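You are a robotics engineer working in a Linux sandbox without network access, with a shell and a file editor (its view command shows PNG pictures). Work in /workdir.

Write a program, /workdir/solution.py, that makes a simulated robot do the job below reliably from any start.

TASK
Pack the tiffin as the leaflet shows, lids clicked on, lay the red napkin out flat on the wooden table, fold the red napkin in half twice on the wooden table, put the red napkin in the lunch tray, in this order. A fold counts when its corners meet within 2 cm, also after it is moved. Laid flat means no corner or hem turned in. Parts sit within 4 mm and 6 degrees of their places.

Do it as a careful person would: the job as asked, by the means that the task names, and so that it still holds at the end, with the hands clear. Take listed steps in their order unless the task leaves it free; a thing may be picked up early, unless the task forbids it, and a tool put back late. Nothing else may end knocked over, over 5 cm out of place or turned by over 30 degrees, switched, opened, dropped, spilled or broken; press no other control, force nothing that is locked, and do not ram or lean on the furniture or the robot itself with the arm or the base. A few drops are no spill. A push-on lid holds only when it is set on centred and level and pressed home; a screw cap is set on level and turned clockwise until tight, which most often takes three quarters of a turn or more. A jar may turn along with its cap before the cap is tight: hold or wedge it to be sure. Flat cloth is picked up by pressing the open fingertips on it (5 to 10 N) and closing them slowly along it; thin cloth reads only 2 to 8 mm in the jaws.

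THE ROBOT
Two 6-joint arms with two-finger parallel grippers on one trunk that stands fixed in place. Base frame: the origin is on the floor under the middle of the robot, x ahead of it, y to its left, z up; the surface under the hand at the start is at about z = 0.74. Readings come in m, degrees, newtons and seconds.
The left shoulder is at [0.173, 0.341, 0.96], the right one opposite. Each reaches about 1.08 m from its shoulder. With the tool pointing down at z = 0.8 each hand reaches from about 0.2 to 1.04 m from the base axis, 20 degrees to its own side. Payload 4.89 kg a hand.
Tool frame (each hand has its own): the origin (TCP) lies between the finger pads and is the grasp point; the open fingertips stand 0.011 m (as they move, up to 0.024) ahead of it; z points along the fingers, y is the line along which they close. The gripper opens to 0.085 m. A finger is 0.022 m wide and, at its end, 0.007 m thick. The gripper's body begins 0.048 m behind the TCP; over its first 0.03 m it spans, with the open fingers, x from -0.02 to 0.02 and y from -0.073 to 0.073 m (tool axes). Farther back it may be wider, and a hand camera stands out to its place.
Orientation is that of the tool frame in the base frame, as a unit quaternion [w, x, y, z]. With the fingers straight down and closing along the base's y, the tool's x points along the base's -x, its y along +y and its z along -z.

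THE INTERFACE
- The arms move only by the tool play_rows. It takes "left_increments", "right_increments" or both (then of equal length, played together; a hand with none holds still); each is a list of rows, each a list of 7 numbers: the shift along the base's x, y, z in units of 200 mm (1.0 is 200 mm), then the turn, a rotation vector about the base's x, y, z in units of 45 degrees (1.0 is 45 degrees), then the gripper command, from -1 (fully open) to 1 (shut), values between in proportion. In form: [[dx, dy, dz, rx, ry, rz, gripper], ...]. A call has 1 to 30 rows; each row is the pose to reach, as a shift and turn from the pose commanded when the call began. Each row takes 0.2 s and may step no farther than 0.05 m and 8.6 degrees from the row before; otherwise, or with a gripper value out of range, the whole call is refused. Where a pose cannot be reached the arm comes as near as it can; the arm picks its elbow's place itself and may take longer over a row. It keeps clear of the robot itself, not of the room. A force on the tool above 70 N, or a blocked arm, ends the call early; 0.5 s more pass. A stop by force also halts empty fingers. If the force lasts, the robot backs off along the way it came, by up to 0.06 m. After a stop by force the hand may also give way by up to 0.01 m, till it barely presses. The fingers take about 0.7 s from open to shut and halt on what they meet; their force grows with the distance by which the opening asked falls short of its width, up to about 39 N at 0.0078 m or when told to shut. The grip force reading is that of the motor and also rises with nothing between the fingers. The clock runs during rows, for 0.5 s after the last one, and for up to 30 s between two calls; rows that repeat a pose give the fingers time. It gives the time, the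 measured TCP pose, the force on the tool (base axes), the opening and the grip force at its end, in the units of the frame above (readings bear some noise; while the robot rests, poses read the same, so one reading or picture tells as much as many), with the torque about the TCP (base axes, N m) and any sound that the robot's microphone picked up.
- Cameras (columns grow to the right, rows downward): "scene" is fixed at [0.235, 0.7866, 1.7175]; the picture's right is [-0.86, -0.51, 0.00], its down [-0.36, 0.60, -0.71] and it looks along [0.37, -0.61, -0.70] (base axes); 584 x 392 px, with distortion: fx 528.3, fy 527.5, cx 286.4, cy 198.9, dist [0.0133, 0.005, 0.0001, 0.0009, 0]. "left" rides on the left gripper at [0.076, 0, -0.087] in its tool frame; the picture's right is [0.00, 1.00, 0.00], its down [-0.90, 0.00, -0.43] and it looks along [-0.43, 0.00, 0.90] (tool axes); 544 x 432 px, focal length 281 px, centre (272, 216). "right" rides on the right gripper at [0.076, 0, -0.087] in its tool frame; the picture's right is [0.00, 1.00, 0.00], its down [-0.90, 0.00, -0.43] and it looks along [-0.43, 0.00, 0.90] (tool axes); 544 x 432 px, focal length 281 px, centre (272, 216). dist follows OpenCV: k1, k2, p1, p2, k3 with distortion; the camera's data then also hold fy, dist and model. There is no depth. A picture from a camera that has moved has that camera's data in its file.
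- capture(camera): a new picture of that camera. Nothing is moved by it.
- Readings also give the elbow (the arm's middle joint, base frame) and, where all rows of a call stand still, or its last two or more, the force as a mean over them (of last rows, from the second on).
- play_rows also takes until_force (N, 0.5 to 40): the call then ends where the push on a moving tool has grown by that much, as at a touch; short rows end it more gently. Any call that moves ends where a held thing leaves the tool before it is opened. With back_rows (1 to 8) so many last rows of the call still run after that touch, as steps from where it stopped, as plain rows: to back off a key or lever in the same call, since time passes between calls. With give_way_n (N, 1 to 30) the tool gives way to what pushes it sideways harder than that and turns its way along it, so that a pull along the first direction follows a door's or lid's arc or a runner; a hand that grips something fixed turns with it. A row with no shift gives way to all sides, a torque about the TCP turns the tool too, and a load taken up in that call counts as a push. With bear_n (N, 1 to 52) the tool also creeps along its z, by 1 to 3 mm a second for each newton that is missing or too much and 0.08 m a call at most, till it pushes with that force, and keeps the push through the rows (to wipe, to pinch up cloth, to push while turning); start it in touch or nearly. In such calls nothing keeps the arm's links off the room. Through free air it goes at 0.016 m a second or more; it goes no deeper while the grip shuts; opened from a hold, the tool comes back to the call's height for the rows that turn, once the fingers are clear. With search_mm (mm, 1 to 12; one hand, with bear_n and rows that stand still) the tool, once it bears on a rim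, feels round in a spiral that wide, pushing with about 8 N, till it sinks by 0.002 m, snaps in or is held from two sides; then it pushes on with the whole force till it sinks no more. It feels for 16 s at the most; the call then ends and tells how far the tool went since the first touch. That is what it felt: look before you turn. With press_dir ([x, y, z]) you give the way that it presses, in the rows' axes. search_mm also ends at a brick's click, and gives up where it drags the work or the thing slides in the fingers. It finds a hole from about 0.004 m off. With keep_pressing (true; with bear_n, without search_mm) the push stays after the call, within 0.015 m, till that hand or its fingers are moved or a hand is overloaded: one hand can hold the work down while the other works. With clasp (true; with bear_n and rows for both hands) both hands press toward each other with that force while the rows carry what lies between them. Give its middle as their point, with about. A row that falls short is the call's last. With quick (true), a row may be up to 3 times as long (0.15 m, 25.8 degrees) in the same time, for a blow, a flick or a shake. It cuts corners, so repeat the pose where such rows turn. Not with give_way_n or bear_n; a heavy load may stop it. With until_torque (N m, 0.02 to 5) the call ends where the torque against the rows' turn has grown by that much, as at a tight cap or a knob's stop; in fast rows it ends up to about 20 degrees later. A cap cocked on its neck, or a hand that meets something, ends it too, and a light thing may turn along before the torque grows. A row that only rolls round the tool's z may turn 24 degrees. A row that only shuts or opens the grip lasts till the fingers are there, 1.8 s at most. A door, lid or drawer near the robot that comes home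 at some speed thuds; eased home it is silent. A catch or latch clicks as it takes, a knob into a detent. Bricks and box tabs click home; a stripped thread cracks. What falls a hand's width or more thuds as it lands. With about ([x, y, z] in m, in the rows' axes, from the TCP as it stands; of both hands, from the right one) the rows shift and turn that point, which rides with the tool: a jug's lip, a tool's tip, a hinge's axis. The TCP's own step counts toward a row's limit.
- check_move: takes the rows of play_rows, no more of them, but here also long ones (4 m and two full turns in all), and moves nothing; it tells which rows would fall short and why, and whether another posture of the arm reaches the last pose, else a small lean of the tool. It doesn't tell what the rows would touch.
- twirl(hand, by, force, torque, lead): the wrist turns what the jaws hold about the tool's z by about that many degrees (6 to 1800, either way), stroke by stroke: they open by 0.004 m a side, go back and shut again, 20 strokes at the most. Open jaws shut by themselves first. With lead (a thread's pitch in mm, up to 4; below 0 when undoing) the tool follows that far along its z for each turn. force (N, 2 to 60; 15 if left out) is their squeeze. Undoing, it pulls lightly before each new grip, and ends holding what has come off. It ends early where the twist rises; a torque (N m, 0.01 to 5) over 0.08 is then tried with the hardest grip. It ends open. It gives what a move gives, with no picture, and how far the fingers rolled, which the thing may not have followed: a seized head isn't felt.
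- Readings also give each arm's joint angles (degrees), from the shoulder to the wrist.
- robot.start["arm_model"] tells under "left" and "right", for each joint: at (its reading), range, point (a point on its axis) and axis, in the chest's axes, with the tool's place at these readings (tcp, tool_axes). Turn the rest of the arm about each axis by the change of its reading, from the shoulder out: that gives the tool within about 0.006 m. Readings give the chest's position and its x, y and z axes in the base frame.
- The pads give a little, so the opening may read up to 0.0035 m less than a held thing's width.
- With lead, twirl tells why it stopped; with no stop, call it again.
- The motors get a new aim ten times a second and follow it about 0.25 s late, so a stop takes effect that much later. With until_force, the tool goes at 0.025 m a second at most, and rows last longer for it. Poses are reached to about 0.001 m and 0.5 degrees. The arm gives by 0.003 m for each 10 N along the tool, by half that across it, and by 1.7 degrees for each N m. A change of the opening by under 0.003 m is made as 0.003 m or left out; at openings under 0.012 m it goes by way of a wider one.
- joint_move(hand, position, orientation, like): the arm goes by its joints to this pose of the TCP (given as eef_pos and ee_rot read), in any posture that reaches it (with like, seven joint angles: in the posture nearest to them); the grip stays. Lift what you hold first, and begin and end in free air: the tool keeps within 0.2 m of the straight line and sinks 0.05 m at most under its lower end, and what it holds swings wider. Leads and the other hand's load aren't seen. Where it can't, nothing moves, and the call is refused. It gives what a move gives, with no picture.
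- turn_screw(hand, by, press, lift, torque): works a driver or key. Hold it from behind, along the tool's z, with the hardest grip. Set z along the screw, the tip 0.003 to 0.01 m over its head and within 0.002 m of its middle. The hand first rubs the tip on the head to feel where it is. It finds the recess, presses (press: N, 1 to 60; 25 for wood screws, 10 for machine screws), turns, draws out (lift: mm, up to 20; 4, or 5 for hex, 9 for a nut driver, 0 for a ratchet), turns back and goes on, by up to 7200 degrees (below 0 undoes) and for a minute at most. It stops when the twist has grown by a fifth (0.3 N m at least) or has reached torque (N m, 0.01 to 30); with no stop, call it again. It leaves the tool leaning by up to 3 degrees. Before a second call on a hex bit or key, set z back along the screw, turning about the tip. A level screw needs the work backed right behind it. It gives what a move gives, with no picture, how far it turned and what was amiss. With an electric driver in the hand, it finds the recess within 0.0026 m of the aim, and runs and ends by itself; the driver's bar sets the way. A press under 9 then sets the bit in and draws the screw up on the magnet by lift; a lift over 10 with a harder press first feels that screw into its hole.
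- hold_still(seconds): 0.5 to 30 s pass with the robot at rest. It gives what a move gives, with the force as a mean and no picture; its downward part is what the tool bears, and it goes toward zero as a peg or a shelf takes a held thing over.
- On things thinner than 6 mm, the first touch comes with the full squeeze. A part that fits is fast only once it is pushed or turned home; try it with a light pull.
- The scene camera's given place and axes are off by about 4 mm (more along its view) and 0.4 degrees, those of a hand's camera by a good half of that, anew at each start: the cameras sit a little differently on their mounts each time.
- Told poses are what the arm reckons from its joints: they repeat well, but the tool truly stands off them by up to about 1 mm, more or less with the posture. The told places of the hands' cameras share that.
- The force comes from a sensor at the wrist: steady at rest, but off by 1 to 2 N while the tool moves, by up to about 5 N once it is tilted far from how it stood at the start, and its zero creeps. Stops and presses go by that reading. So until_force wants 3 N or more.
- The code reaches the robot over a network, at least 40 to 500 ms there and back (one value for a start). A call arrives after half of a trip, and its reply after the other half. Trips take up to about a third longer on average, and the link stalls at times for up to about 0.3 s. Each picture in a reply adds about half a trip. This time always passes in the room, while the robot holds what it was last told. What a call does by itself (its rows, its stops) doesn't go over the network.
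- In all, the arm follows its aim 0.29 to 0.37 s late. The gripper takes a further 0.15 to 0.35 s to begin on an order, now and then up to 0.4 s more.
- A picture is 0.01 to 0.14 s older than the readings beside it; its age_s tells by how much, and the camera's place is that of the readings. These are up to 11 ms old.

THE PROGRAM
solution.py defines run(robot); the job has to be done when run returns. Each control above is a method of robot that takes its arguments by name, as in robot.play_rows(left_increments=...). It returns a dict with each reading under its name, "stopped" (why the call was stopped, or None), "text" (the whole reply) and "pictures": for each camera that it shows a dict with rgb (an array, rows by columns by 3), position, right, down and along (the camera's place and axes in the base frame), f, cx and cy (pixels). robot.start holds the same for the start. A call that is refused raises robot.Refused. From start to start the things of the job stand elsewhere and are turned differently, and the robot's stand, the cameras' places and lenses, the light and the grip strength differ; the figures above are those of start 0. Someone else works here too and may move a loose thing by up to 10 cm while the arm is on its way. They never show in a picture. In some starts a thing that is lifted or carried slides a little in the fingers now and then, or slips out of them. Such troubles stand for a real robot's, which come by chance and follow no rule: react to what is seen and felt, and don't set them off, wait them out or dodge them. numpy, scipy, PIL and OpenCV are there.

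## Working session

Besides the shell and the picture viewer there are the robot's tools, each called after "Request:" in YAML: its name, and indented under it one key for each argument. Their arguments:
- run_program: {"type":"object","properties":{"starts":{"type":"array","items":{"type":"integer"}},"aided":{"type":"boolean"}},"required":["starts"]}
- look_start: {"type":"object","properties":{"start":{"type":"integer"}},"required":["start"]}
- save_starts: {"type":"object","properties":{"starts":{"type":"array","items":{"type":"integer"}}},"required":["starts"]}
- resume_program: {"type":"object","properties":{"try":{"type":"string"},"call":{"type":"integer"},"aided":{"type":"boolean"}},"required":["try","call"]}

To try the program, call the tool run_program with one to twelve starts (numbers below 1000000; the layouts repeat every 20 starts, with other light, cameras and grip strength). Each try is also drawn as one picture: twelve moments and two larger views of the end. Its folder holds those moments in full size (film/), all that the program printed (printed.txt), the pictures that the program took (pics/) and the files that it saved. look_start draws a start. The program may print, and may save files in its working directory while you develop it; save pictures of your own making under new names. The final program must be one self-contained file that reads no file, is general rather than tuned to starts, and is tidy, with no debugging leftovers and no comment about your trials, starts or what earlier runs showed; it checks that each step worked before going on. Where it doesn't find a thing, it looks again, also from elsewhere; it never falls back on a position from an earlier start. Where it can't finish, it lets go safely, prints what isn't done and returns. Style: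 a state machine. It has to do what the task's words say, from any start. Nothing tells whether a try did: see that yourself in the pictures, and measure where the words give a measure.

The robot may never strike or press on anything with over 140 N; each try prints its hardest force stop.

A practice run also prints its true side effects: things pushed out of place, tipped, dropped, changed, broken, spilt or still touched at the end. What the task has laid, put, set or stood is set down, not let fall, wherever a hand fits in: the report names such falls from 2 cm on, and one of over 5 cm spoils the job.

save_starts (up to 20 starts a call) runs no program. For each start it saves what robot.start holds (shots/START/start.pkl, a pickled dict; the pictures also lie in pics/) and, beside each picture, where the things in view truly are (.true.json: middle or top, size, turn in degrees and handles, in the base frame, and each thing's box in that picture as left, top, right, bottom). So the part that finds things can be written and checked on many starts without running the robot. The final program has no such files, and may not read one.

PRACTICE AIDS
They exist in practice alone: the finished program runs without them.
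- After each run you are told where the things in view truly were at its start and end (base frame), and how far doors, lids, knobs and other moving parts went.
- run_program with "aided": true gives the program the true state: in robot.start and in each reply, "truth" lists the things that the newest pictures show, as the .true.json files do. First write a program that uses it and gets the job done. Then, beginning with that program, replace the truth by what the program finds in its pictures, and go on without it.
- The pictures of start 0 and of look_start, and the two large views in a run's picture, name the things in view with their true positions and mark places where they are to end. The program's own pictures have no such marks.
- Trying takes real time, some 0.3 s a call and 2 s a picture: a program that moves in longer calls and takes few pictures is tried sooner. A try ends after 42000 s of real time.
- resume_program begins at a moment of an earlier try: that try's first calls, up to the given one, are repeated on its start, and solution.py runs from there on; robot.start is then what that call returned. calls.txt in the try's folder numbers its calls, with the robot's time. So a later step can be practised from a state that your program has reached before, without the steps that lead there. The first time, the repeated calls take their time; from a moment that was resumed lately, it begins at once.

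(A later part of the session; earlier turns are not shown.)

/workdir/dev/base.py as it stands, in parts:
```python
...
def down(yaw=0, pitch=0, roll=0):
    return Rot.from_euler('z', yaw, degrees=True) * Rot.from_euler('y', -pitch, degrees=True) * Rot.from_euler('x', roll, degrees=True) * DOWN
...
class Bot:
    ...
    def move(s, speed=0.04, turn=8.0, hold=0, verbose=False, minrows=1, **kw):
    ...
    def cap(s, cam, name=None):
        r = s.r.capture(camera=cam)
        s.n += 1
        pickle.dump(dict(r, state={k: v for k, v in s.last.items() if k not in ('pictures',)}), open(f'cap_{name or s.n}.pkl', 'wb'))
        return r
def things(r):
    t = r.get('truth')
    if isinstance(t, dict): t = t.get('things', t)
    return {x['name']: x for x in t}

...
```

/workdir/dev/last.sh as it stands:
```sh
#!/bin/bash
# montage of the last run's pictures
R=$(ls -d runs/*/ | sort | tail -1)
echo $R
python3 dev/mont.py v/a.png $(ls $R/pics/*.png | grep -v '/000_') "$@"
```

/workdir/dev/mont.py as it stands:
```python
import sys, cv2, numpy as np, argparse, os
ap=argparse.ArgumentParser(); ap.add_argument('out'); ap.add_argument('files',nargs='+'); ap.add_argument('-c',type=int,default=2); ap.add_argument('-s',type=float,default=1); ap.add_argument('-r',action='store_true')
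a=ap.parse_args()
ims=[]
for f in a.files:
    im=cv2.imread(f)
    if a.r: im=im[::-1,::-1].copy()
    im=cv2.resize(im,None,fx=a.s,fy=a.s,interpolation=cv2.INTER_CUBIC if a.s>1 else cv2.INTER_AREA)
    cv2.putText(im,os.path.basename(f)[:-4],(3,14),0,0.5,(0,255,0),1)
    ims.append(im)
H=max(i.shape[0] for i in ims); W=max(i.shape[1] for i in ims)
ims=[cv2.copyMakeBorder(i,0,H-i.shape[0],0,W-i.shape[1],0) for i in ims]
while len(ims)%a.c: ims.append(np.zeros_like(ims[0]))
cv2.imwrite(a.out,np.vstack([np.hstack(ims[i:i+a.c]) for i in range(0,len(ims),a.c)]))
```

View /workdir/v/a.png

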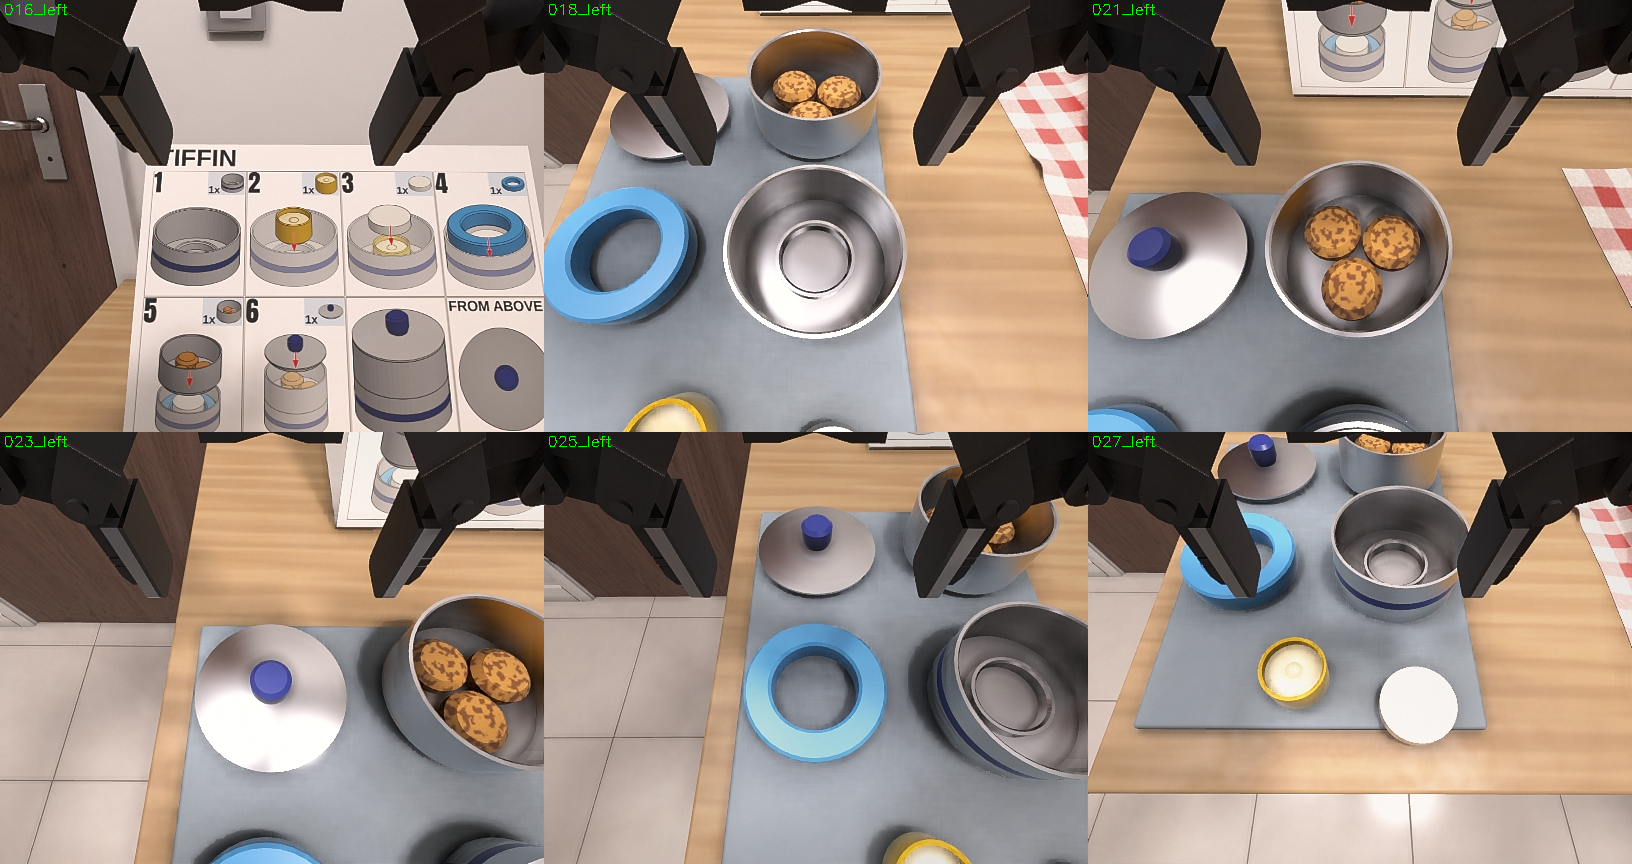

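```bash
cd /workdir && cat > dev/e4.py <<'E'
def tr(b, name, tag=''):
    t = things(b.last).get(name)
    print('   ', tag, name, t and (t['centre'], 'tilt', t['tilt'], t['foot_top_z']), [l for l in b.last['text'].split('\n') if not l.startswith(('left_', 'right_', 'chest', 'time', 'left joint', 'right joint'))])
    return t and np.array(t['centre'])
def run(robot):
    b = Bot(robot)
    D = down(0)
    b.move(left=([0.62, 0.33, 1.0], D, 0.085))
    T = things(b.cap('left'))
    c = lambda n: np.array(T[n]['centre'][:2])
    tin = c('bottom tiffin tin')
    n = 'mini mayo tub'
    b.move(left=([*c(n), 0.83], D, 0.062))
    b.move(left=([*c(n), 0.784], D, 0.062), speed=0.02); b.cap('left')
    b.move(left=(None, None, 0.040), hold=1); tr(b, n); b.cap('left')
    b.move(left=([*c(n), 0.84], D, None), speed=0.02); tr(b, n)
    b.move(left=([*tin, 0.84], D, None), speed=0.02); tr(b, n); b.cap('left')
    b.move(left=([*tin, 0.80], D, None), speed=0.02); tr(b, n)
    b.move(left=([*tin, 0.775], D, None), speed=0.002, until_force=4); tr(b, n); b.cap('left')
    b.move(left=(None, None, None), minrows=5, bear_n=10); tr(b, n)
    b.move(left=(None, None, 0.052), hold=1)
    b.move(left=([*tin, 0.85], D, None), speed=0.02); tr(b, n); b.cap('left')
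    n = 'white tub lid'
    b.move(left=([*c(n), 0.83], D, 0.068))
    b.move(left=([*c(n), 0.773], D, None), speed=0.02); b.cap('left')
    b.move(left=(None, None, 0.048), hold=1); tr(b, n)
    b.move(left=([*c(n), 0.83], D, None), speed=0.02); tr(b, n)
    b.move(left=([*tin, 0.83], D, None), speed=0.02); tr(b, n); b.cap('left')
    b.move(left=([*tin, 0.81], D, None), speed=0.02); tr(b, n)
    b.move(left=([*tin, 0.785], D, None), speed=0.002, until_force=4); tr(b, n); b.cap('left')
    for f in (8, 15, 25):
        b.move(left=(None, None, None), minrows=5, bear_n=f); tr(b, n, f)
    b.move(left=(None, None, 0.060), hold=1)
    b.move(left=([*tin, 0.83], D, None), speed=0.02); tr(b, n); b.cap('left')
    b.move(left=(None, None, 0.015), hold=1)
    b.move(left=([*tin, 0.795], D, None), speed=0.003, until_force=4); tr(b, n)
    for f in (15, 30, 45):
        b.move(left=(None, None, None), minrows=5, bear_n=f); tr(b, n, f)
    b.move(left=([*tin, 0.85], D, 0.03), speed=0.02); tr(b, n); tr(b, 'mini mayo tub'); b.cap('left')
    n = 'cooling ring'
    b.move(left=([*c(n), 0.85], D, 0.03))
    b.move(left=([*c(n), 0.769 - 0.007 + 0.022], D, None), speed=0.02); b.cap('left')
    for g in (0.04, 0.044, 0.048, 0.052):
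        b.move(left=(None, None, g), hold=1); tr(b, n, g)
    b.move(left=([*c(n), 0.80], D, None), speed=0.01); tr(b, n); b.cap('left')
E
cat dev/base.py dev/e4.py > solution.py
```

```text
(no output)
```

Request:
run_program:
  starts: [0]
  aided: true

```text
start 0: the program ran to its end; ended at 64 s after 49 calls; force stops 1, the hardest at 70 N; side effects: tiffin ice is still touched; picture: runs/016_start0/film.png
truly, at the start (base frame, m): bottom tiffin tin middle [0.676, 0.269, 0.771], turned -90.0 degrees; mini mayo tub middle [0.575, 0.343, 0.762], turned 104.0 degrees; cooling ring middle [0.681, 0.401, 0.758], turned -90.0 degrees; cutlet tin middle [0.814, 0.269, 0.773], turned -90.0 degrees; white tub lid middle [0.556, 0.26, 0.755], turned -48.0 degrees; tiffin lid middle [0.814, 0.399, 0.765], turned -90.0 degrees; red napkin middle [0.734, 0.007, 0.754], its own corners [[0.901, 0.091, 0.741], [0.894, -0.089, 0.744], [0.569, -0.078, 0.741], [0.573, 0.087, 0.742]], 40% lying open; wooden table top [0.892, 0.005, 0.74], turned -90.0 degrees; lunch tray top [0.665, -0.324, 0.744], turned -89.0 degrees; lunch tray middle [0.665, -0.324, 0.749], turned -89.0 degrees
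truly, at the end (base frame, m): bottom tiffin tin middle [0.677, 0.269, 0.771], turned -90.0 degrees; mini mayo tub middle [0.677, 0.27, 0.766], turned 103.0 degrees; cooling ring middle [0.677, 0.401, 0.774], turned -90.0 degrees; cutlet tin middle [0.814, 0.269, 0.773], turned -90.0 degrees; white tub lid middle [0.677, 0.27, 0.779], turned -55.0 degrees; tiffin lid middle [0.814, 0.399, 0.765], turned -90.0 degrees; red napkin middle [0.734, 0.007, 0.754], its own corners [[0.901, 0.091, 0.741], [0.894, -0.089, 0.744], [0.569, -0.078, 0.741], [0.573, 0.087, 0.742]], 40% lying open; wooden table top [0.892, 0.005, 0.74], turned -90.0 degrees; lunch tray top [0.665, -0.324, 0.744], turned -89.0 degrees; tiffin board middle [0.706, 0.333, 0.744], turned -90.0 degrees; lunch tray middle [0.665, -0.324, 0.749], turned -89.0 degrees
=[0.03, 0.22, 0.02] gap=0.0154 gf=1.2 stop=None {'heard': 'snap'}
    30 white tub lid ([0.677, 0.269, 0.779], 'tilt', 0, [0.772, 0.785]) ['heard: snap']
t=51.8 left p=[0.677, 0.2694, 0.8074] F=[-8.2, 0.7, 43.7] T=[0.03, 0.22, -0.01] gap=0.0282 gf=11.7 stop=None {}
    45 white tub lid ([0.678, 0.268, 0.779], 'tilt', 0, [0.772, 0.785]) []
t=53.1 left p=[0.6743, 0.2686, 0.8305] F=[-0.8, 0.8, -1.1] T=[-0.12, -0.09, -0.01] gap=0.0304 gf=0.1 stop=None {}
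     white tub lid ([0.677, 0.27, 0.779], 'tilt', 0, [0.772, 0.785]) []
     mini mayo tub ([0.677, 0.27, 0.766], 'tilt', 0, [0.752, 0.78]) []
t=54.8 left p=[0.681, 0.4012, 0.8509] F=[0.1, -0.2, -0.8] T=[0.03, 0.0, 0.0] gap=0.0304 gf=0.1 stop=None {}
t=57.2 left p=[0.6798, 0.4011, 0.7848] F=[-2.1, 1.1, 2.4] T=[-0.08, -0.03, -0.04] gap=0.0301 gf=0.1 stop=stopped in row 4 (left hand): the force on the tool passed its limit at 70 N (the readings are from after the stop); the commanded pose is now the measured one {'stops so far': '1, the hardest at 70 N', 'stopped in row 4 (left hand)': 'the force on the tool passed its limit at 70 N (the readings are from after the stop); the commanded pose is now the measured one'}
t=58.9 left p=[0.6798, 0.4012, 0.7854] F=[0.0, -0.1, 1.5] T=[0.02, 0.01, 0.02] gap=0.0397 gf=0.0 stop=None {'stops so far': '1, the hardest at 70 N'}
    0.04 cooling ring ([0.676, 0.401, 0.758], 'tilt', 0, [0.748, 0.769]) ['stops so far: 1, the hardest at 70 N']
t=60.2 left p=[0.6797, 0.4012, 0.7849] F=[0.0, 0.3, 1.0] T=[-0.01, -0.01, 0.01] gap=0.0435 gf=0.0 stop=None {'stops so far': '1, the hardest at 70 N'}
    0.044 cooling ring ([0.676, 0.401, 0.758], 'tilt', 0, [0.748, 0.769]) ['stops so far: 1, the hardest at 70 N']
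t=61.7 left p=[0.6798, 0.401, 0.7847] F=[-0.1, 0.0, -1.2] T=[-0.01, 0.0, 0.0] gap=0.0486 gf=0.1 stop=None {'stops so far': '1, the hardest at 70 N'}
    0.048 cooling ring ([0.676, 0.401, 0.759], 'tilt', 0, [0.748, 0.77]) ['stops so far: 1, the hardest at 70 N']
t=63.0 left p=[0.6799, 0.401, 0.7846] F=[-0.4, 0.1, -0.9] T=[-0.02, -0.01, 0.0] gap=0.0538 gf=0.0 stop=None {'stops so far': '1, the hardest at 70 N'}
    0.052 cooling ring ([0.676, 0.401, 0.759], 'tilt', 1, [0.748, 0.771]) ['stops so far: 1, the hardest at 70 N']
t=64.2 left p=[0.6807, 0.4007, 0.7995] F=[-0.5, 0.8, -1.1] T=[-0.13, -0.07, 0.0] gap=0.0538 gf=0.0 stop=None {'stops so far': '1, the hardest at 70 N'}
     cooling ring ([0.677, 0.401, 0.774], 'tilt', 2, [0.762, 0.786]) ['stops so far: 1, the hardest at 70 N']
```

```bash
cd /workdir; cut -c1-200 runs/016_start0/printed.txt | head -52; dev/last.sh -c 4 -s 0.75 -r
```

```text
t=2.9 left p=[0.6202, 0.3295, 0.9994] F=[-0.2, 0.7, -1.2] T=[-0.12, -0.01, -0.01] gap=0.0851 gf=0.0 stop=None {}
t=4.7 left p=[0.5748, 0.3428, 0.8308] F=[0.3, 0.3, -0.4] T=[-0.05, 0.04, -0.01] gap=0.0624 gf=0.0 stop=None {}
t=6.0 left p=[0.5755, 0.3434, 0.7837] F=[0.4, 0.3, -0.4] T=[-0.06, 0.04, 0.01] gap=0.0624 gf=0.0 stop=None {}
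t=8.1 left p=[0.575, 0.3437, 0.7836] F=[0.4, 0.0, -0.3] T=[-0.02, 0.05, 0.02] gap=0.0435 gf=17.5 stop=None {}
     mini mayo tub ([0.575, 0.344, 0.762], 'tilt', 0, [0.748, 0.776]) []
t=9.5 left p=[0.5749, 0.3429, 0.8405] F=[0.1, 0.2, -0.9] T=[-0.05, 0.03, -0.01] gap=0.0435 gf=18.3 stop=None {}
     mini mayo tub ([0.575, 0.343, 0.819], 'tilt', 0, [0.804, 0.833]) []
t=11.6 left p=[0.6762, 0.2688, 0.8392] F=[0.3, 0.0, -1.1] T=[-0.01, 0.03, 0.01] gap=0.0435 gf=17.0 stop=None {}
     mini mayo tub ([0.677, 0.269, 0.818], 'tilt', 1, [0.803, 0.832]) []
t=12.9 left p=[0.6768, 0.2689, 0.8008] F=[0.8, -0.1, -0.3] T=[0.01, 0.1, 0.0] gap=0.0435 gf=17.7 stop=None {}
     mini mayo tub ([0.677, 0.269, 0.779], 'tilt', 1, [0.765, 0.794]) []
t=15.1 left p=[0.6755, 0.2689, 0.7879] F=[-0.3, 0.4, -0.1] T=[-0.07, -0.07, 0.02] gap=0.0435 gf=17.1 stop=stopped in row 9 (left hand): the force on the tool changed by as much as was asked; the comma
     mini mayo tub ([0.676, 0.269, 0.766], 'tilt', 1, [0.752, 0.781]) ["stopped in row 9 (left hand): the force on the tool changed by as much as was asked; the commanded pose now lies on the row's li
t=17.0 left p=[0.6759, 0.2691, 0.7874] F=[-2.8, 0.7, 10.8] T=[-0.04, 0.12, 0.03] gap=0.0432 gf=17.3 stop=None {}
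     mini mayo tub ([0.676, 0.269, 0.766], 'tilt', 0, [0.752, 0.78]) []
t=18.9 left p=[0.6759, 0.2691, 0.7874] F=[0.2, 0.1, -0.6] T=[-0.02, 0.04, 0.02] gap=0.0525 gf=0.1 stop=None {}
t=20.4 left p=[0.6764, 0.269, 0.8451] F=[0.1, 0.3, -1.0] T=[-0.06, 0.03, -0.01] gap=0.0525 gf=0.0 stop=None {}
     mini mayo tub ([0.676, 0.269, 0.766], 'tilt', 0, [0.752, 0.78]) []
t=22.1 left p=[0.5551, 0.2598, 0.83] F=[0.5, 0.3, -0.3] T=[-0.05, 0.07, -0.01] gap=0.0685 gf=0.1 stop=None {}
t=23.4 left p=[0.5564, 0.2603, 0.7727] F=[0.4, 0.4, 0.4] T=[-0.07, 0.05, 0.0] gap=0.0685 gf=0.1 stop=None {}
t=25.3 left p=[0.5563, 0.2603, 0.7727] F=[0.5, 0.6, 0.6] T=[-0.08, 0.07, 0.01] gap=0.0515 gf=18.0 stop=None {}
     white tub lid ([0.556, 0.26, 0.755], 'tilt', 0, [0.748, 0.762]) []
t=26.6 left p=[0.5562, 0.2605, 0.8305] F=[0.1, 0.4, -0.6] T=[-0.07, 0.0, -0.01] gap=0.0515 gf=18.2 stop=None {}
     white tub lid ([0.556, 0.26, 0.812], 'tilt', 1, [0.805, 0.819]) []
t=29.0 left p=[0.676, 0.2684, 0.8298] F=[0.1, 0.0, -0.8] T=[-0.02, 0.01, -0.02] gap=0.0515 gf=18.5 stop=None {}
     white tub lid ([0.676, 0.268, 0.812], 'tilt', 0, [0.805, 0.818]) []
t=30.1 left p=[0.6759, 0.269, 0.8098] F=[0.2, 0.4, -0.7] T=[-0.09, 0.03, 0.01] gap=0.0515 gf=18.1 stop=None {}
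     white tub lid ([0.676, 0.269, 0.792], 'tilt', 0, [0.785, 0.799]) []
t=32.3 left p=[0.6758, 0.2692, 0.7981] F=[0.5, 0.2, 0.5] T=[-0.05, 0.06, 0.01] gap=0.0515 gf=17.7 stop=stopped in row 9 (left hand): the force on the tool changed by as much as was asked; the commande
     white tub lid ([0.676, 0.269, 0.78], 'tilt', 0, [0.773, 0.787]) ["stopped in row 9 (left hand): the force on the tool changed by as much as was asked; the commanded pose now lies on the row's lin
t=34.2 left p=[0.6764, 0.2691, 0.7977] F=[-0.7, 0.4, 6.5] T=[-0.02, 0.04, 0.01] gap=0.0515 gf=17.8 stop=None {}
    8 white tub lid ([0.676, 0.269, 0.78], 'tilt', 0, [0.773, 0.787]) []
t=35.9 left p=[0.6766, 0.269, 0.7953] F=[0.4, -0.3, 12.0] T=[-0.04, -0.01, 0.02] gap=0.0512 gf=18.2 stop=None {}
    15 white tub lid ([0.676, 0.269, 0.78], 'tilt', 0, [0.773, 0.786]) []
t=38.5 left p=[0.6772, 0.2689, 0.7829] F=[-0.2, 1.1, 11.5] T=[-0.04, 0.02, 0.0] gap=0.0509 gf=18.2 stop=None {}
    25 white tub lid ([0.676, 0.269, 0.78], 'tilt', 0, [0.773, 0.787]) []
t=40.5 left p=[0.6771, 0.2689, 0.7831] F=[0.3, 0.2, -0.3] T=[-0.03, 0.05, 0.0] gap=0.0602 gf=0.0 stop=None {}
t=41.8 left p=[0.6748, 0.269, 0.8247] F=[0.1, 0.5, -0.5] T=[-0.08, 0.02, -0.01] gap=0.0602 gf=0.0 stop=None {}
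     white tub lid ([0.676, 0.269, 0.78], 'tilt', 0, [0.773, 0.787]) []
t=44.0 left p=[0.6748, 0.2691, 0.8246] F=[0.1, 0.4, -0.4] T=[-0.06, 0.01, 0.0] gap=0.0147 gf=0.1 stop=None {}
t=46.0 left p=[0.6756, 0.2695, 0.8107] F=[-0.1, 0.1, 0.6] T=[-0.02, -0.01, 0.03] gap=0.0147 gf=0.0 stop=stopped in row 7 (left hand): the force on the tool changed by as much as was asked; the command
     white tub lid ([0.676, 0.269, 0.78], 'tilt', 0, [0.773, 0.787]) ["stopped in row 7 (left hand): the force on the tool changed by as much as was asked; the commanded pose now lies on the row's lin
t=47.7 left p=[0.6758, 0.2691, 0.8103] F=[-1.7, 1.5, 15.1] T=[-0.01, 0.06, 0.02] gap=0.0154 gf=0.1 stop=None {}
    15 white tub lid ([0.677, 0.268, 0.78], 'tilt', 0, [0.773, 0.786]) []
t=49.4 left p=[0.676, 0.2693, 0.8093] F=[-6.4, 0.8, 28.5] T=[0.03, 0.22, 0.02] gap=0.0154 gf=1.2 stop=None {'heard': 'snap'}
    30 white tub lid ([0.677, 0.269, 0.779], 'tilt', 0, [0.772, 0.785]) ['heard: snap']
t=51.8 left p=[0.677, 0.2694, 0.8074] F=[-8.2, 0.7, 43.7] T=[0.03, 0.22, -0.01] gap=0.0282 gf=11.7 stop=None {}
    45 white tub lid ([0.678, 0.268, 0.779], 'tilt', 0, [0.772, 0.785]) []
t=53.1 left p=[0.6743, 0.2686, 0.8305] F=[-0.8, 0.8, -1.1] T=[-0.12, -0.09, -0.01] gap=0.0304 gf=0.1 stop=None {}
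     white tub lid ([0.677, 0.27, 0.779], 'tilt', 0, [0.772, 0.785]) []
     mini mayo tub ([0.677, 0.27, 0.766], 'tilt', 0, [0.752, 0.78]) []
t=54.8 left p=[0.681, 0.4012, 0.8509] F=[0.1, -0.2, -0.8] T=[0.03, 0.0, 0.0] gap=0.0304 gf=0.1 stop=None {}
runs/016_start0/
```

View /workdir/v/a.png

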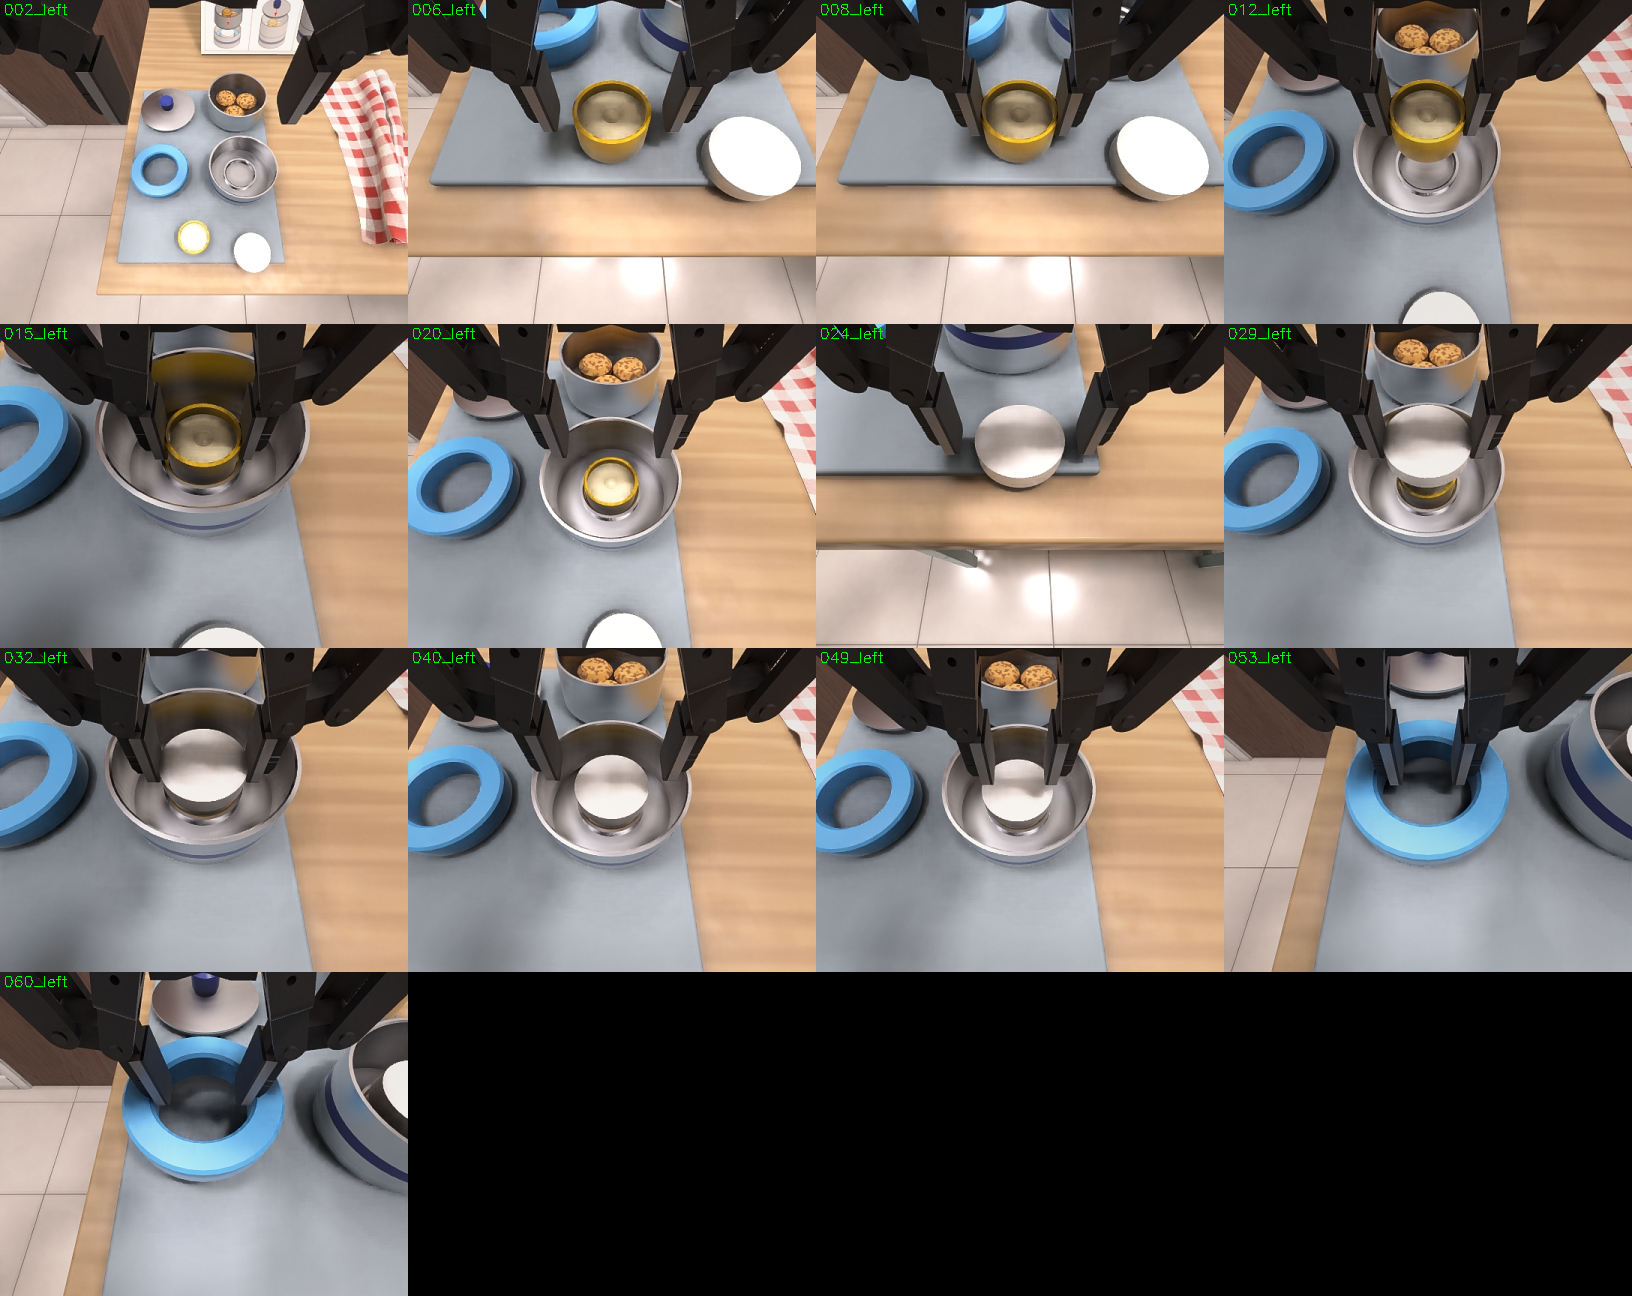

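```bash
cd /workdir && sed -n 45,56p runs/016_start0/calls.txt | cut -c1-150; cat > dev/e4.py <<'E'
def tr(b, name, tag=''):
    t = things(b.last).get(name)
    l = b.last
    print(tag, name, t and (t['centre'], 'tilt', t['tilt'], t['foot_top_z']), l['left_eef_pos'], l['left_contact_force'], l['left_finger_gap'], l['left_finger_force'], l.get('heard'), (l['stopped'] or '')[:60], l['time_s'])
    return t and np.array(t['centre'])
def run(robot):
    b = Bot(robot); b.quiet = True
    b.show = lambda h: None
    D = down(0)
    b.move(left=([0.65, 0.33, 0.95], D, 0.015))
    T = things(b.cap('left'))
    c = lambda n: np.array(T[n]['centre'][:2])
    tin = c('bottom tiffin tin')
    n = 'cooling ring'
    b.move(left=([*c(n), 0.81], D, 0.015))
    b.move(left=([*c(n), 0.769 - 0.007 + 0.023], D, None), speed=0.005, until_force=5); tr(b, n); b.cap('left')
    for g in (0.036, 0.04, 0.044, 0.048):
        b.move(left=(None, None, g), hold=1); tr(b, n, g); b.cap('left')
    b.move(left=([*c(n), 0.84], D, None), speed=0.01); tr(b, n); b.cap('left')
    b.move(left=([*tin, 0.84], D, None), speed=0.02); tr(b, n)
    b.move(left=([*tin, 0.838], D, None), speed=0.02); tr(b, n); b.cap('left')
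    b.move(left=([*tin, 0.80], D, None), speed=0.003, until_force=4); tr(b, n); b.cap('left')
    b.move(left=(None, None, 0.02), minrows=6, hold=1); tr(b, n); b.cap('left')
    b.move(left=([*tin, 0.85], D, None), speed=0.02); tr(b, n)
    n = 'cutlet tin'
    o = np.array([0, -0.0505])
    b.move(left=([*(c(n) + o), 0.84], D, 0.02), speed=0.03); tr(b, n); b.cap('left')
    b.move(left=([*(c(n) + o), 0.798 - 0.018 + 0.024], D, None), speed=0.005, until_force=4); tr(b, n); b.cap('left')
    b.move(left=(None, None, 0.0), hold=1); tr(b, n)
    b.move(left=([*(c(n) + o), 0.865], D, None), speed=0.01); tr(b, n); b.cap('left')
    b.move(left=([*(tin + o), 0.865], D, None), speed=0.02); tr(b, n); b.cap('left')
    b.move(left=([*(tin + o), 0.84], D, None), speed=0.002, until_force=5); tr(b, n); b.cap('left')
    for f in (8, 15):
        b.move(left=(None, None, None), minrows=5, bear_n=f); tr(b, n, f)
    b.move(left=(None, None, 0.02), hold=1); tr(b, n)
    b.move(left=([*(tin + o), 0.90], D, None), speed=0.01); tr(b, n); b.cap('left')
    n = 'tiffin lid'
    b.move(left=([*c(n), 0.90], D, 0.05), speed=0.03)
    b.move(left=([*c(n), 0.82], D, 0.05), speed=0.03)
    b.move(left=([*c(n), 0.782 - 0.016 + 0.023], D, None), speed=0.005, until_force=4); tr(b, n); b.cap('left')
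    b.move(left=(None, None, 0.0), hold=1); tr(b, n)
    b.move(left=([*c(n), 0.895], D, None), speed=0.02); tr(b, n); b.cap('left')
    b.move(left=([*tin, 0.895], D, None), speed=0.02); tr(b, n); b.cap('left')
    b.move(left=([*tin, 0.86], D, None), speed=0.002, until_force=5); tr(b, n)
    for f in (8, 15, 22, 30, 40):
        b.move(left=(None, None, None), minrows=4, bear_n=f); tr(b, n, f)
        if b.last.get('heard'): break
    b.move(left=(None, None, 0.05), hold=1); tr(b, n)
    b.move(left=([*tin, 0.93], D, None), speed=0.01); tr(b, n); b.cap('left')
    b.move(left=([tin[0] - 0.1, tin[1], 0.88], down(0, 20), 0.085), speed=0.03); tr(b, n); b.cap('left')
    print(things(b.last))
E
cat dev/base.py dev/e4.py > solution.py
```

```text
45 60.2 s play_rows
46 61.7 s play_rows
47 63.0 s play_rows
48 64.2 s play_rows
49 64.2 s capture
```

Request:
resume_program:
  try: "runs/016_start0"
  call: 40
  aided: true

```text
start 0: the program ran to its end; ended at 128 s after 57 calls; force stops 0; side effects: none; picture: runs/017_start0/film.png
truly, at the start (base frame, m): bottom tiffin tin middle [0.676, 0.269, 0.771], turned -90.0 degrees; mini mayo tub middle [0.575, 0.343, 0.762], turned 104.0 degrees; cooling ring middle [0.681, 0.401, 0.758], turned -90.0 degrees; cutlet tin middle [0.814, 0.269, 0.773], turned -90.0 degrees; white tub lid middle [0.556, 0.26, 0.755], turned -48.0 degrees; tiffin lid middle [0.814, 0.399, 0.765], turned -90.0 degrees; red napkin middle [0.734, 0.007, 0.754], its own corners [[0.901, 0.091, 0.741], [0.894, -0.089, 0.744], [0.569, -0.078, 0.741], [0.573, 0.087, 0.742]], 40% lying open; wooden table top [0.892, 0.005, 0.74], turned -90.0 degrees; lunch tray top [0.665, -0.324, 0.744], turned -89.0 degrees; lunch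 tray middle [0.665, -0.324, 0.749], turned -89.0 degrees
truly, at the end (base frame, m): bottom tiffin tin middle [0.678, 0.269, 0.771], turned -90.0 degrees; cooling ring middle [0.614, 0.407, 0.758], turned -89.0 degrees; cutlet tin middle [0.678, 0.268, 0.812], turned -89.0 degrees; tiffin lid middle [0.678, 0.268, 0.847], turned -90.0 degrees; red napkin middle [0.734, 0.007, 0.754], its own corners [[0.901, 0.091, 0.741], [0.894, -0.089, 0.744], [0.569, -0.078, 0.741], [0.573, 0.087, 0.742]], 40% lying open; wooden table top [0.892, 0.005, 0.74], turned -90.0 degrees; lunch tray top [0.665, -0.324, 0.744], turned -89.0 degrees; tiffin board middle [0.706, 0.333, 0.744], turned -90.0 degrees; lunch tray middle [0.665, -0.324, 0.749], turned -89.0 degrees
.5
8 tiffin lid ([0.678, 0.268, 0.848], 'tilt', 0, [0.831, 0.865]) [0.6777, 0.2683, 0.8721] [-0.9, 0.4, 8.3] 0.0259 38.6 None  119.0
15 tiffin lid ([0.678, 0.268, 0.848], 'tilt', 0, [0.831, 0.865]) [0.6778, 0.2686, 0.8719] [-1.9, -0.7, 14.4] 0.0259 38.9 None  120.6
22 tiffin lid ([0.678, 0.268, 0.847], 'tilt', 0, [0.83, 0.864]) [0.6778, 0.2682, 0.8704] [-3.8, -0.7, 21.0] 0.0259 38.1 snap  122.1
 tiffin lid ([0.678, 0.268, 0.847], 'tilt', 0, [0.83, 0.864]) [0.6782, 0.2684, 0.8705] [0.2, -0.4, -0.1] 0.0506 0.0 None  124.2
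 tiffin lid ([0.678, 0.268, 0.847], 'tilt', 0, [0.83, 0.864]) [0.6763, 0.2694, 0.9205] [-0.5, -0.5, -1.1] 0.0506 0.0 None  126.2
 tiffin lid ([0.678, 0.268, 0.847], 'tilt', 0, [0.83, 0.864]) [0.5763, 0.2687, 0.8797] [-0.4, -0.3, -0.6] 0.0851 0.1 None  127.9
{'bottom tiffin tin': {'name': 'bottom tiffin tin', 'centre': [0.678, 0.269, 0.771], 'size': [0.104, 0.104, 0.046], 'yaw': -90.0, 'tilt': 0, 'foot_top_z': [0.748, 0.794]}, 'mini mayo tub': {'name': 'mini mayo tub', 'centre': [0.678, 0.268, 0.766], 'size': [0.044, 0.044, 0.028], 'yaw': 102.0, 'tilt': 0, 'foot_top_z': [0.752, 0.78]}, 'cooling ring': {'name': 'cooling ring', 'centre': [0.614, 0.407, 0.758], 'size': [0.094, 0.094, 0.021], 'yaw': -89.0, 'tilt': 0, 'foot_top_z': [0.748, 0.769]}, 'cutlet tin': {'name': 'cutlet tin', 'centre': [0.678, 0.268, 0.812], 'size': [0.104, 0.104, 0.05], 'yaw': -89.0, 'tilt': 0, 'foot_top_z': [0.787, 0.837]}, 'white tub lid': {'name': 'white tub lid', 'centre': [0.678, 0.268, 0.779], 'size': [0.052, 0.052, 0.014], 'yaw': -55.0, 'tilt': 0, 'foot_top_z': [0.772, 0.785]}, 'tiffin lid': {'name': 'tiffin lid', 'centre': [0.678, 0.268, 0.847], 'size': [0.104, 0.104, 0.034], 'yaw': -90.0, 'tilt': 0, 'foot_top_z': [0.83, 0.864]}, 'red napkin': {'name': 'red napkin', 'centre': [0.734, 0.007, 0.754], 'corners': [[0.573, 0.087, 0.742], [0.569, -0.078, 0.741], [0.894, -0.089, 0.744], [0.901, 0.091, 0.741]], 'top_z': 0.791, 'own_corners': [[0.901, 0.091, 0.741], [0.894, -0.089, 0.744], [0.569, -0.078, 0.741], [0.573, 0.087, 0.742]], 'lies_open': 0.4}, 'wooden table': {'name': 'wooden table', 'top': [0.892, 0.005, 0.74], 'size': [0.94, 0.773], 'yaw': -90.0}, 'lunch tray': {'name': 'lunch tray', 'centre': [0.665, -0.324, 0.749], 'size': [0.245, 0.27, 0.018], 'yaw': -89.0, 'tilt': 0, 'foot_top_z': [0.74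, 0.758]}, 'tiffin board': {'name': 'tiffin board', 'centre': [0.706, 0.333, 0.744], 'size': [0.245, 0.33, 0.008], 'yaw': -90.0, 'tilt': 0, 'foot_top_z': [0.74, 0.748]}}
```

```bash
cd /workdir; cut -c1-220 runs/017_start0/printed.txt | head -30; dev/last.sh -c 5 -s 0.6 -r
```

```text
 cooling ring ([0.613, 0.407, 0.758], 'tilt', 0, [0.748, 0.769]) [0.6815, 0.4007, 0.7849] [0.3, 0.5, -0.5] 0.0154 0.2 None  58.3
0.036 cooling ring ([0.613, 0.407, 0.758], 'tilt', 0, [0.748, 0.769]) [0.6814, 0.4007, 0.7849] [0.4, 0.2, -0.4] 0.0358 0.0 None  60.3
0.04 cooling ring ([0.613, 0.407, 0.758], 'tilt', 0, [0.748, 0.769]) [0.6815, 0.4007, 0.7849] [0.1, 0.3, -0.7] 0.04 0.1 None  61.9
0.044 cooling ring ([0.613, 0.407, 0.758], 'tilt', 0, [0.748, 0.769]) [0.6815, 0.4007, 0.7849] [0.3, 0.2, -0.4] 0.0442 0.0 None  63.4
0.048 cooling ring ([0.613, 0.407, 0.758], 'tilt', 0, [0.748, 0.769]) [0.6815, 0.4007, 0.7849] [0.4, 0.1, -0.4] 0.048 0.2 None  65.0
 cooling ring ([0.613, 0.407, 0.758], 'tilt', 0, [0.748, 0.769]) [0.681, 0.4011, 0.8401] [0.5, 0.3, -0.7] 0.048 0.0 None  67.0
 cooling ring ([0.613, 0.407, 0.758], 'tilt', 0, [0.748, 0.769]) [0.6765, 0.2688, 0.8396] [-0.1, 0.4, -0.6] 0.048 0.1 None  69.3
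 cooling ring ([0.613, 0.407, 0.758], 'tilt', 0, [0.748, 0.769]) [0.6771, 0.2695, 0.8379] [-0.1, 0.5, -0.3] 0.048 0.0 None  70.2
 cooling ring ([0.613, 0.407, 0.758], 'tilt', 0, [0.748, 0.769]) [0.6769, 0.2691, 0.8048] [-0.7, -0.1, 1.7] 0.048 0.1 None stopped in row 13 (left hand): the force on the tool changed 73.7
 cooling ring ([0.613, 0.407, 0.758], 'tilt', 0, [0.748, 0.769]) [0.6781, 0.2683, 0.8092] [-0.2, -0.2, 9.2] 0.0189 0.1 None  78.3
 cooling ring ([0.613, 0.407, 0.758], 'tilt', 0, [0.748, 0.769]) [0.6757, 0.27, 0.8458] [0.1, -0.4, -1.0] 0.0189 0.0 None  79.7
 cutlet tin ([0.814, 0.269, 0.773], 'tilt', 0, [0.748, 0.798]) [0.8151, 0.2179, 0.8399] [-0.2, 0.2, -0.1] 0.0189 0.0 None  81.4
 cutlet tin ([0.814, 0.269, 0.773], 'tilt', 0, [0.748, 0.798]) [0.8135, 0.2185, 0.8038] [-0.6, -0.4, 0.1] 0.0189 0.1 None  83.9
 cutlet tin ([0.814, 0.268, 0.773], 'tilt', 0, [0.748, 0.798]) [0.8134, 0.2184, 0.8039] [-1.5, -0.5, 0.8] 0.0038 35.7 None  85.5
 cutlet tin ([0.814, 0.268, 0.834], 'tilt', 0, [0.809, 0.859]) [0.8138, 0.2185, 0.8653] [0.3, -0.2, -3.0] 0.0038 35.9 None  87.6
 cutlet tin ([0.677, 0.268, 0.834], 'tilt', 0, [0.809, 0.859]) [0.6767, 0.2187, 0.8648] [0.5, -0.4, -2.3] 0.0038 36.1 None  89.9
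 cutlet tin ([0.678, 0.268, 0.812], 'tilt', 0, [0.787, 0.837]) [0.6774, 0.2181, 0.8429] [0.2, 0.0, -2.3] 0.0038 35.7 None stopped in row 13 (left hand): the force on the tool changed 93.5
8 cutlet tin ([0.678, 0.268, 0.812], 'tilt', 0, [0.787, 0.837]) [0.6777, 0.218, 0.8427] [-2.1, 0.3, 5.8] 0.0038 36.3 None  95.3
15 cutlet tin ([0.678, 0.268, 0.812], 'tilt', 0, [0.787, 0.837]) [0.6778, 0.218, 0.8426] [-2.3, -1.4, 14.2] 0.0038 35.9 None  97.0
 cutlet tin ([0.678, 0.268, 0.812], 'tilt', 0, [0.787, 0.837]) [0.6777, 0.218, 0.8429] [-0.2, -0.2, -0.4] 0.0198 0.0 None  99.4
 cutlet tin ([0.678, 0.268, 0.812], 'tilt', 0, [0.787, 0.837]) [0.6765, 0.219, 0.893] [-0.3, -0.1, -0.5] 0.0198 0.0 None  101.4
 tiffin lid ([0.814, 0.399, 0.765], 'tilt', 0, [0.748, 0.782]) [0.8145, 0.3985, 0.7888] [0.0, -0.1, 0.1] 0.0506 0.0 None  107.3
 tiffin lid ([0.814, 0.399, 0.765], 'tilt', 0, [0.748, 0.782]) [0.8144, 0.3984, 0.7888] [-0.4, -0.2, 0.0] 0.0259 38.8 None  109.1
 tiffin lid ([0.813, 0.399, 0.872], 'tilt', 1, [0.854, 0.889]) [0.8131, 0.3995, 0.8954] [-0.5, -0.3, -1.4] 0.0259 38.7 None  111.0
 tiffin lid ([0.678, 0.268, 0.871], 'tilt', 1, [0.853, 0.888]) [0.6777, 0.2687, 0.8944] [-0.1, 0.0, -1.5] 0.0259 39.2 None  113.8
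 tiffin lid ([0.677, 0.268, 0.848], 'tilt', 0, [0.831, 0.866]) [0.6773, 0.2685, 0.8724] [-0.4, 0.4, 0.8] 0.0259 39.0 None stopped in row 15 (left hand): the force on the tool changed 117.5
8 tiffin lid ([0.678, 0.268, 0.848], 'tilt', 0, [0.831, 0.865]) [0.6777, 0.2683, 0.8721] [-0.9, 0.4, 8.3] 0.0259 38.6 None  119.0
15 tiffin lid ([0.678, 0.268, 0.848], 'tilt', 0, [0.831, 0.865]) [0.6778, 0.2686, 0.8719] [-1.9, -0.7, 14.4] 0.0259 38.9 None  120.6
22 tiffin lid ([0.678, 0.268, 0.847], 'tilt', 0, [0.83, 0.864]) [0.6778, 0.2682, 0.8704] [-3.8, -0.7, 21.0] 0.0259 38.1 snap  122.1
 tiffin lid ([0.678, 0.268, 0.847], 'tilt', 0, [0.83, 0.864]) [0.6782, 0.2684, 0.8705] [0.2, -0.4, -0.1] 0.0506 0.0 None  124.2
runs/017_start0/
```

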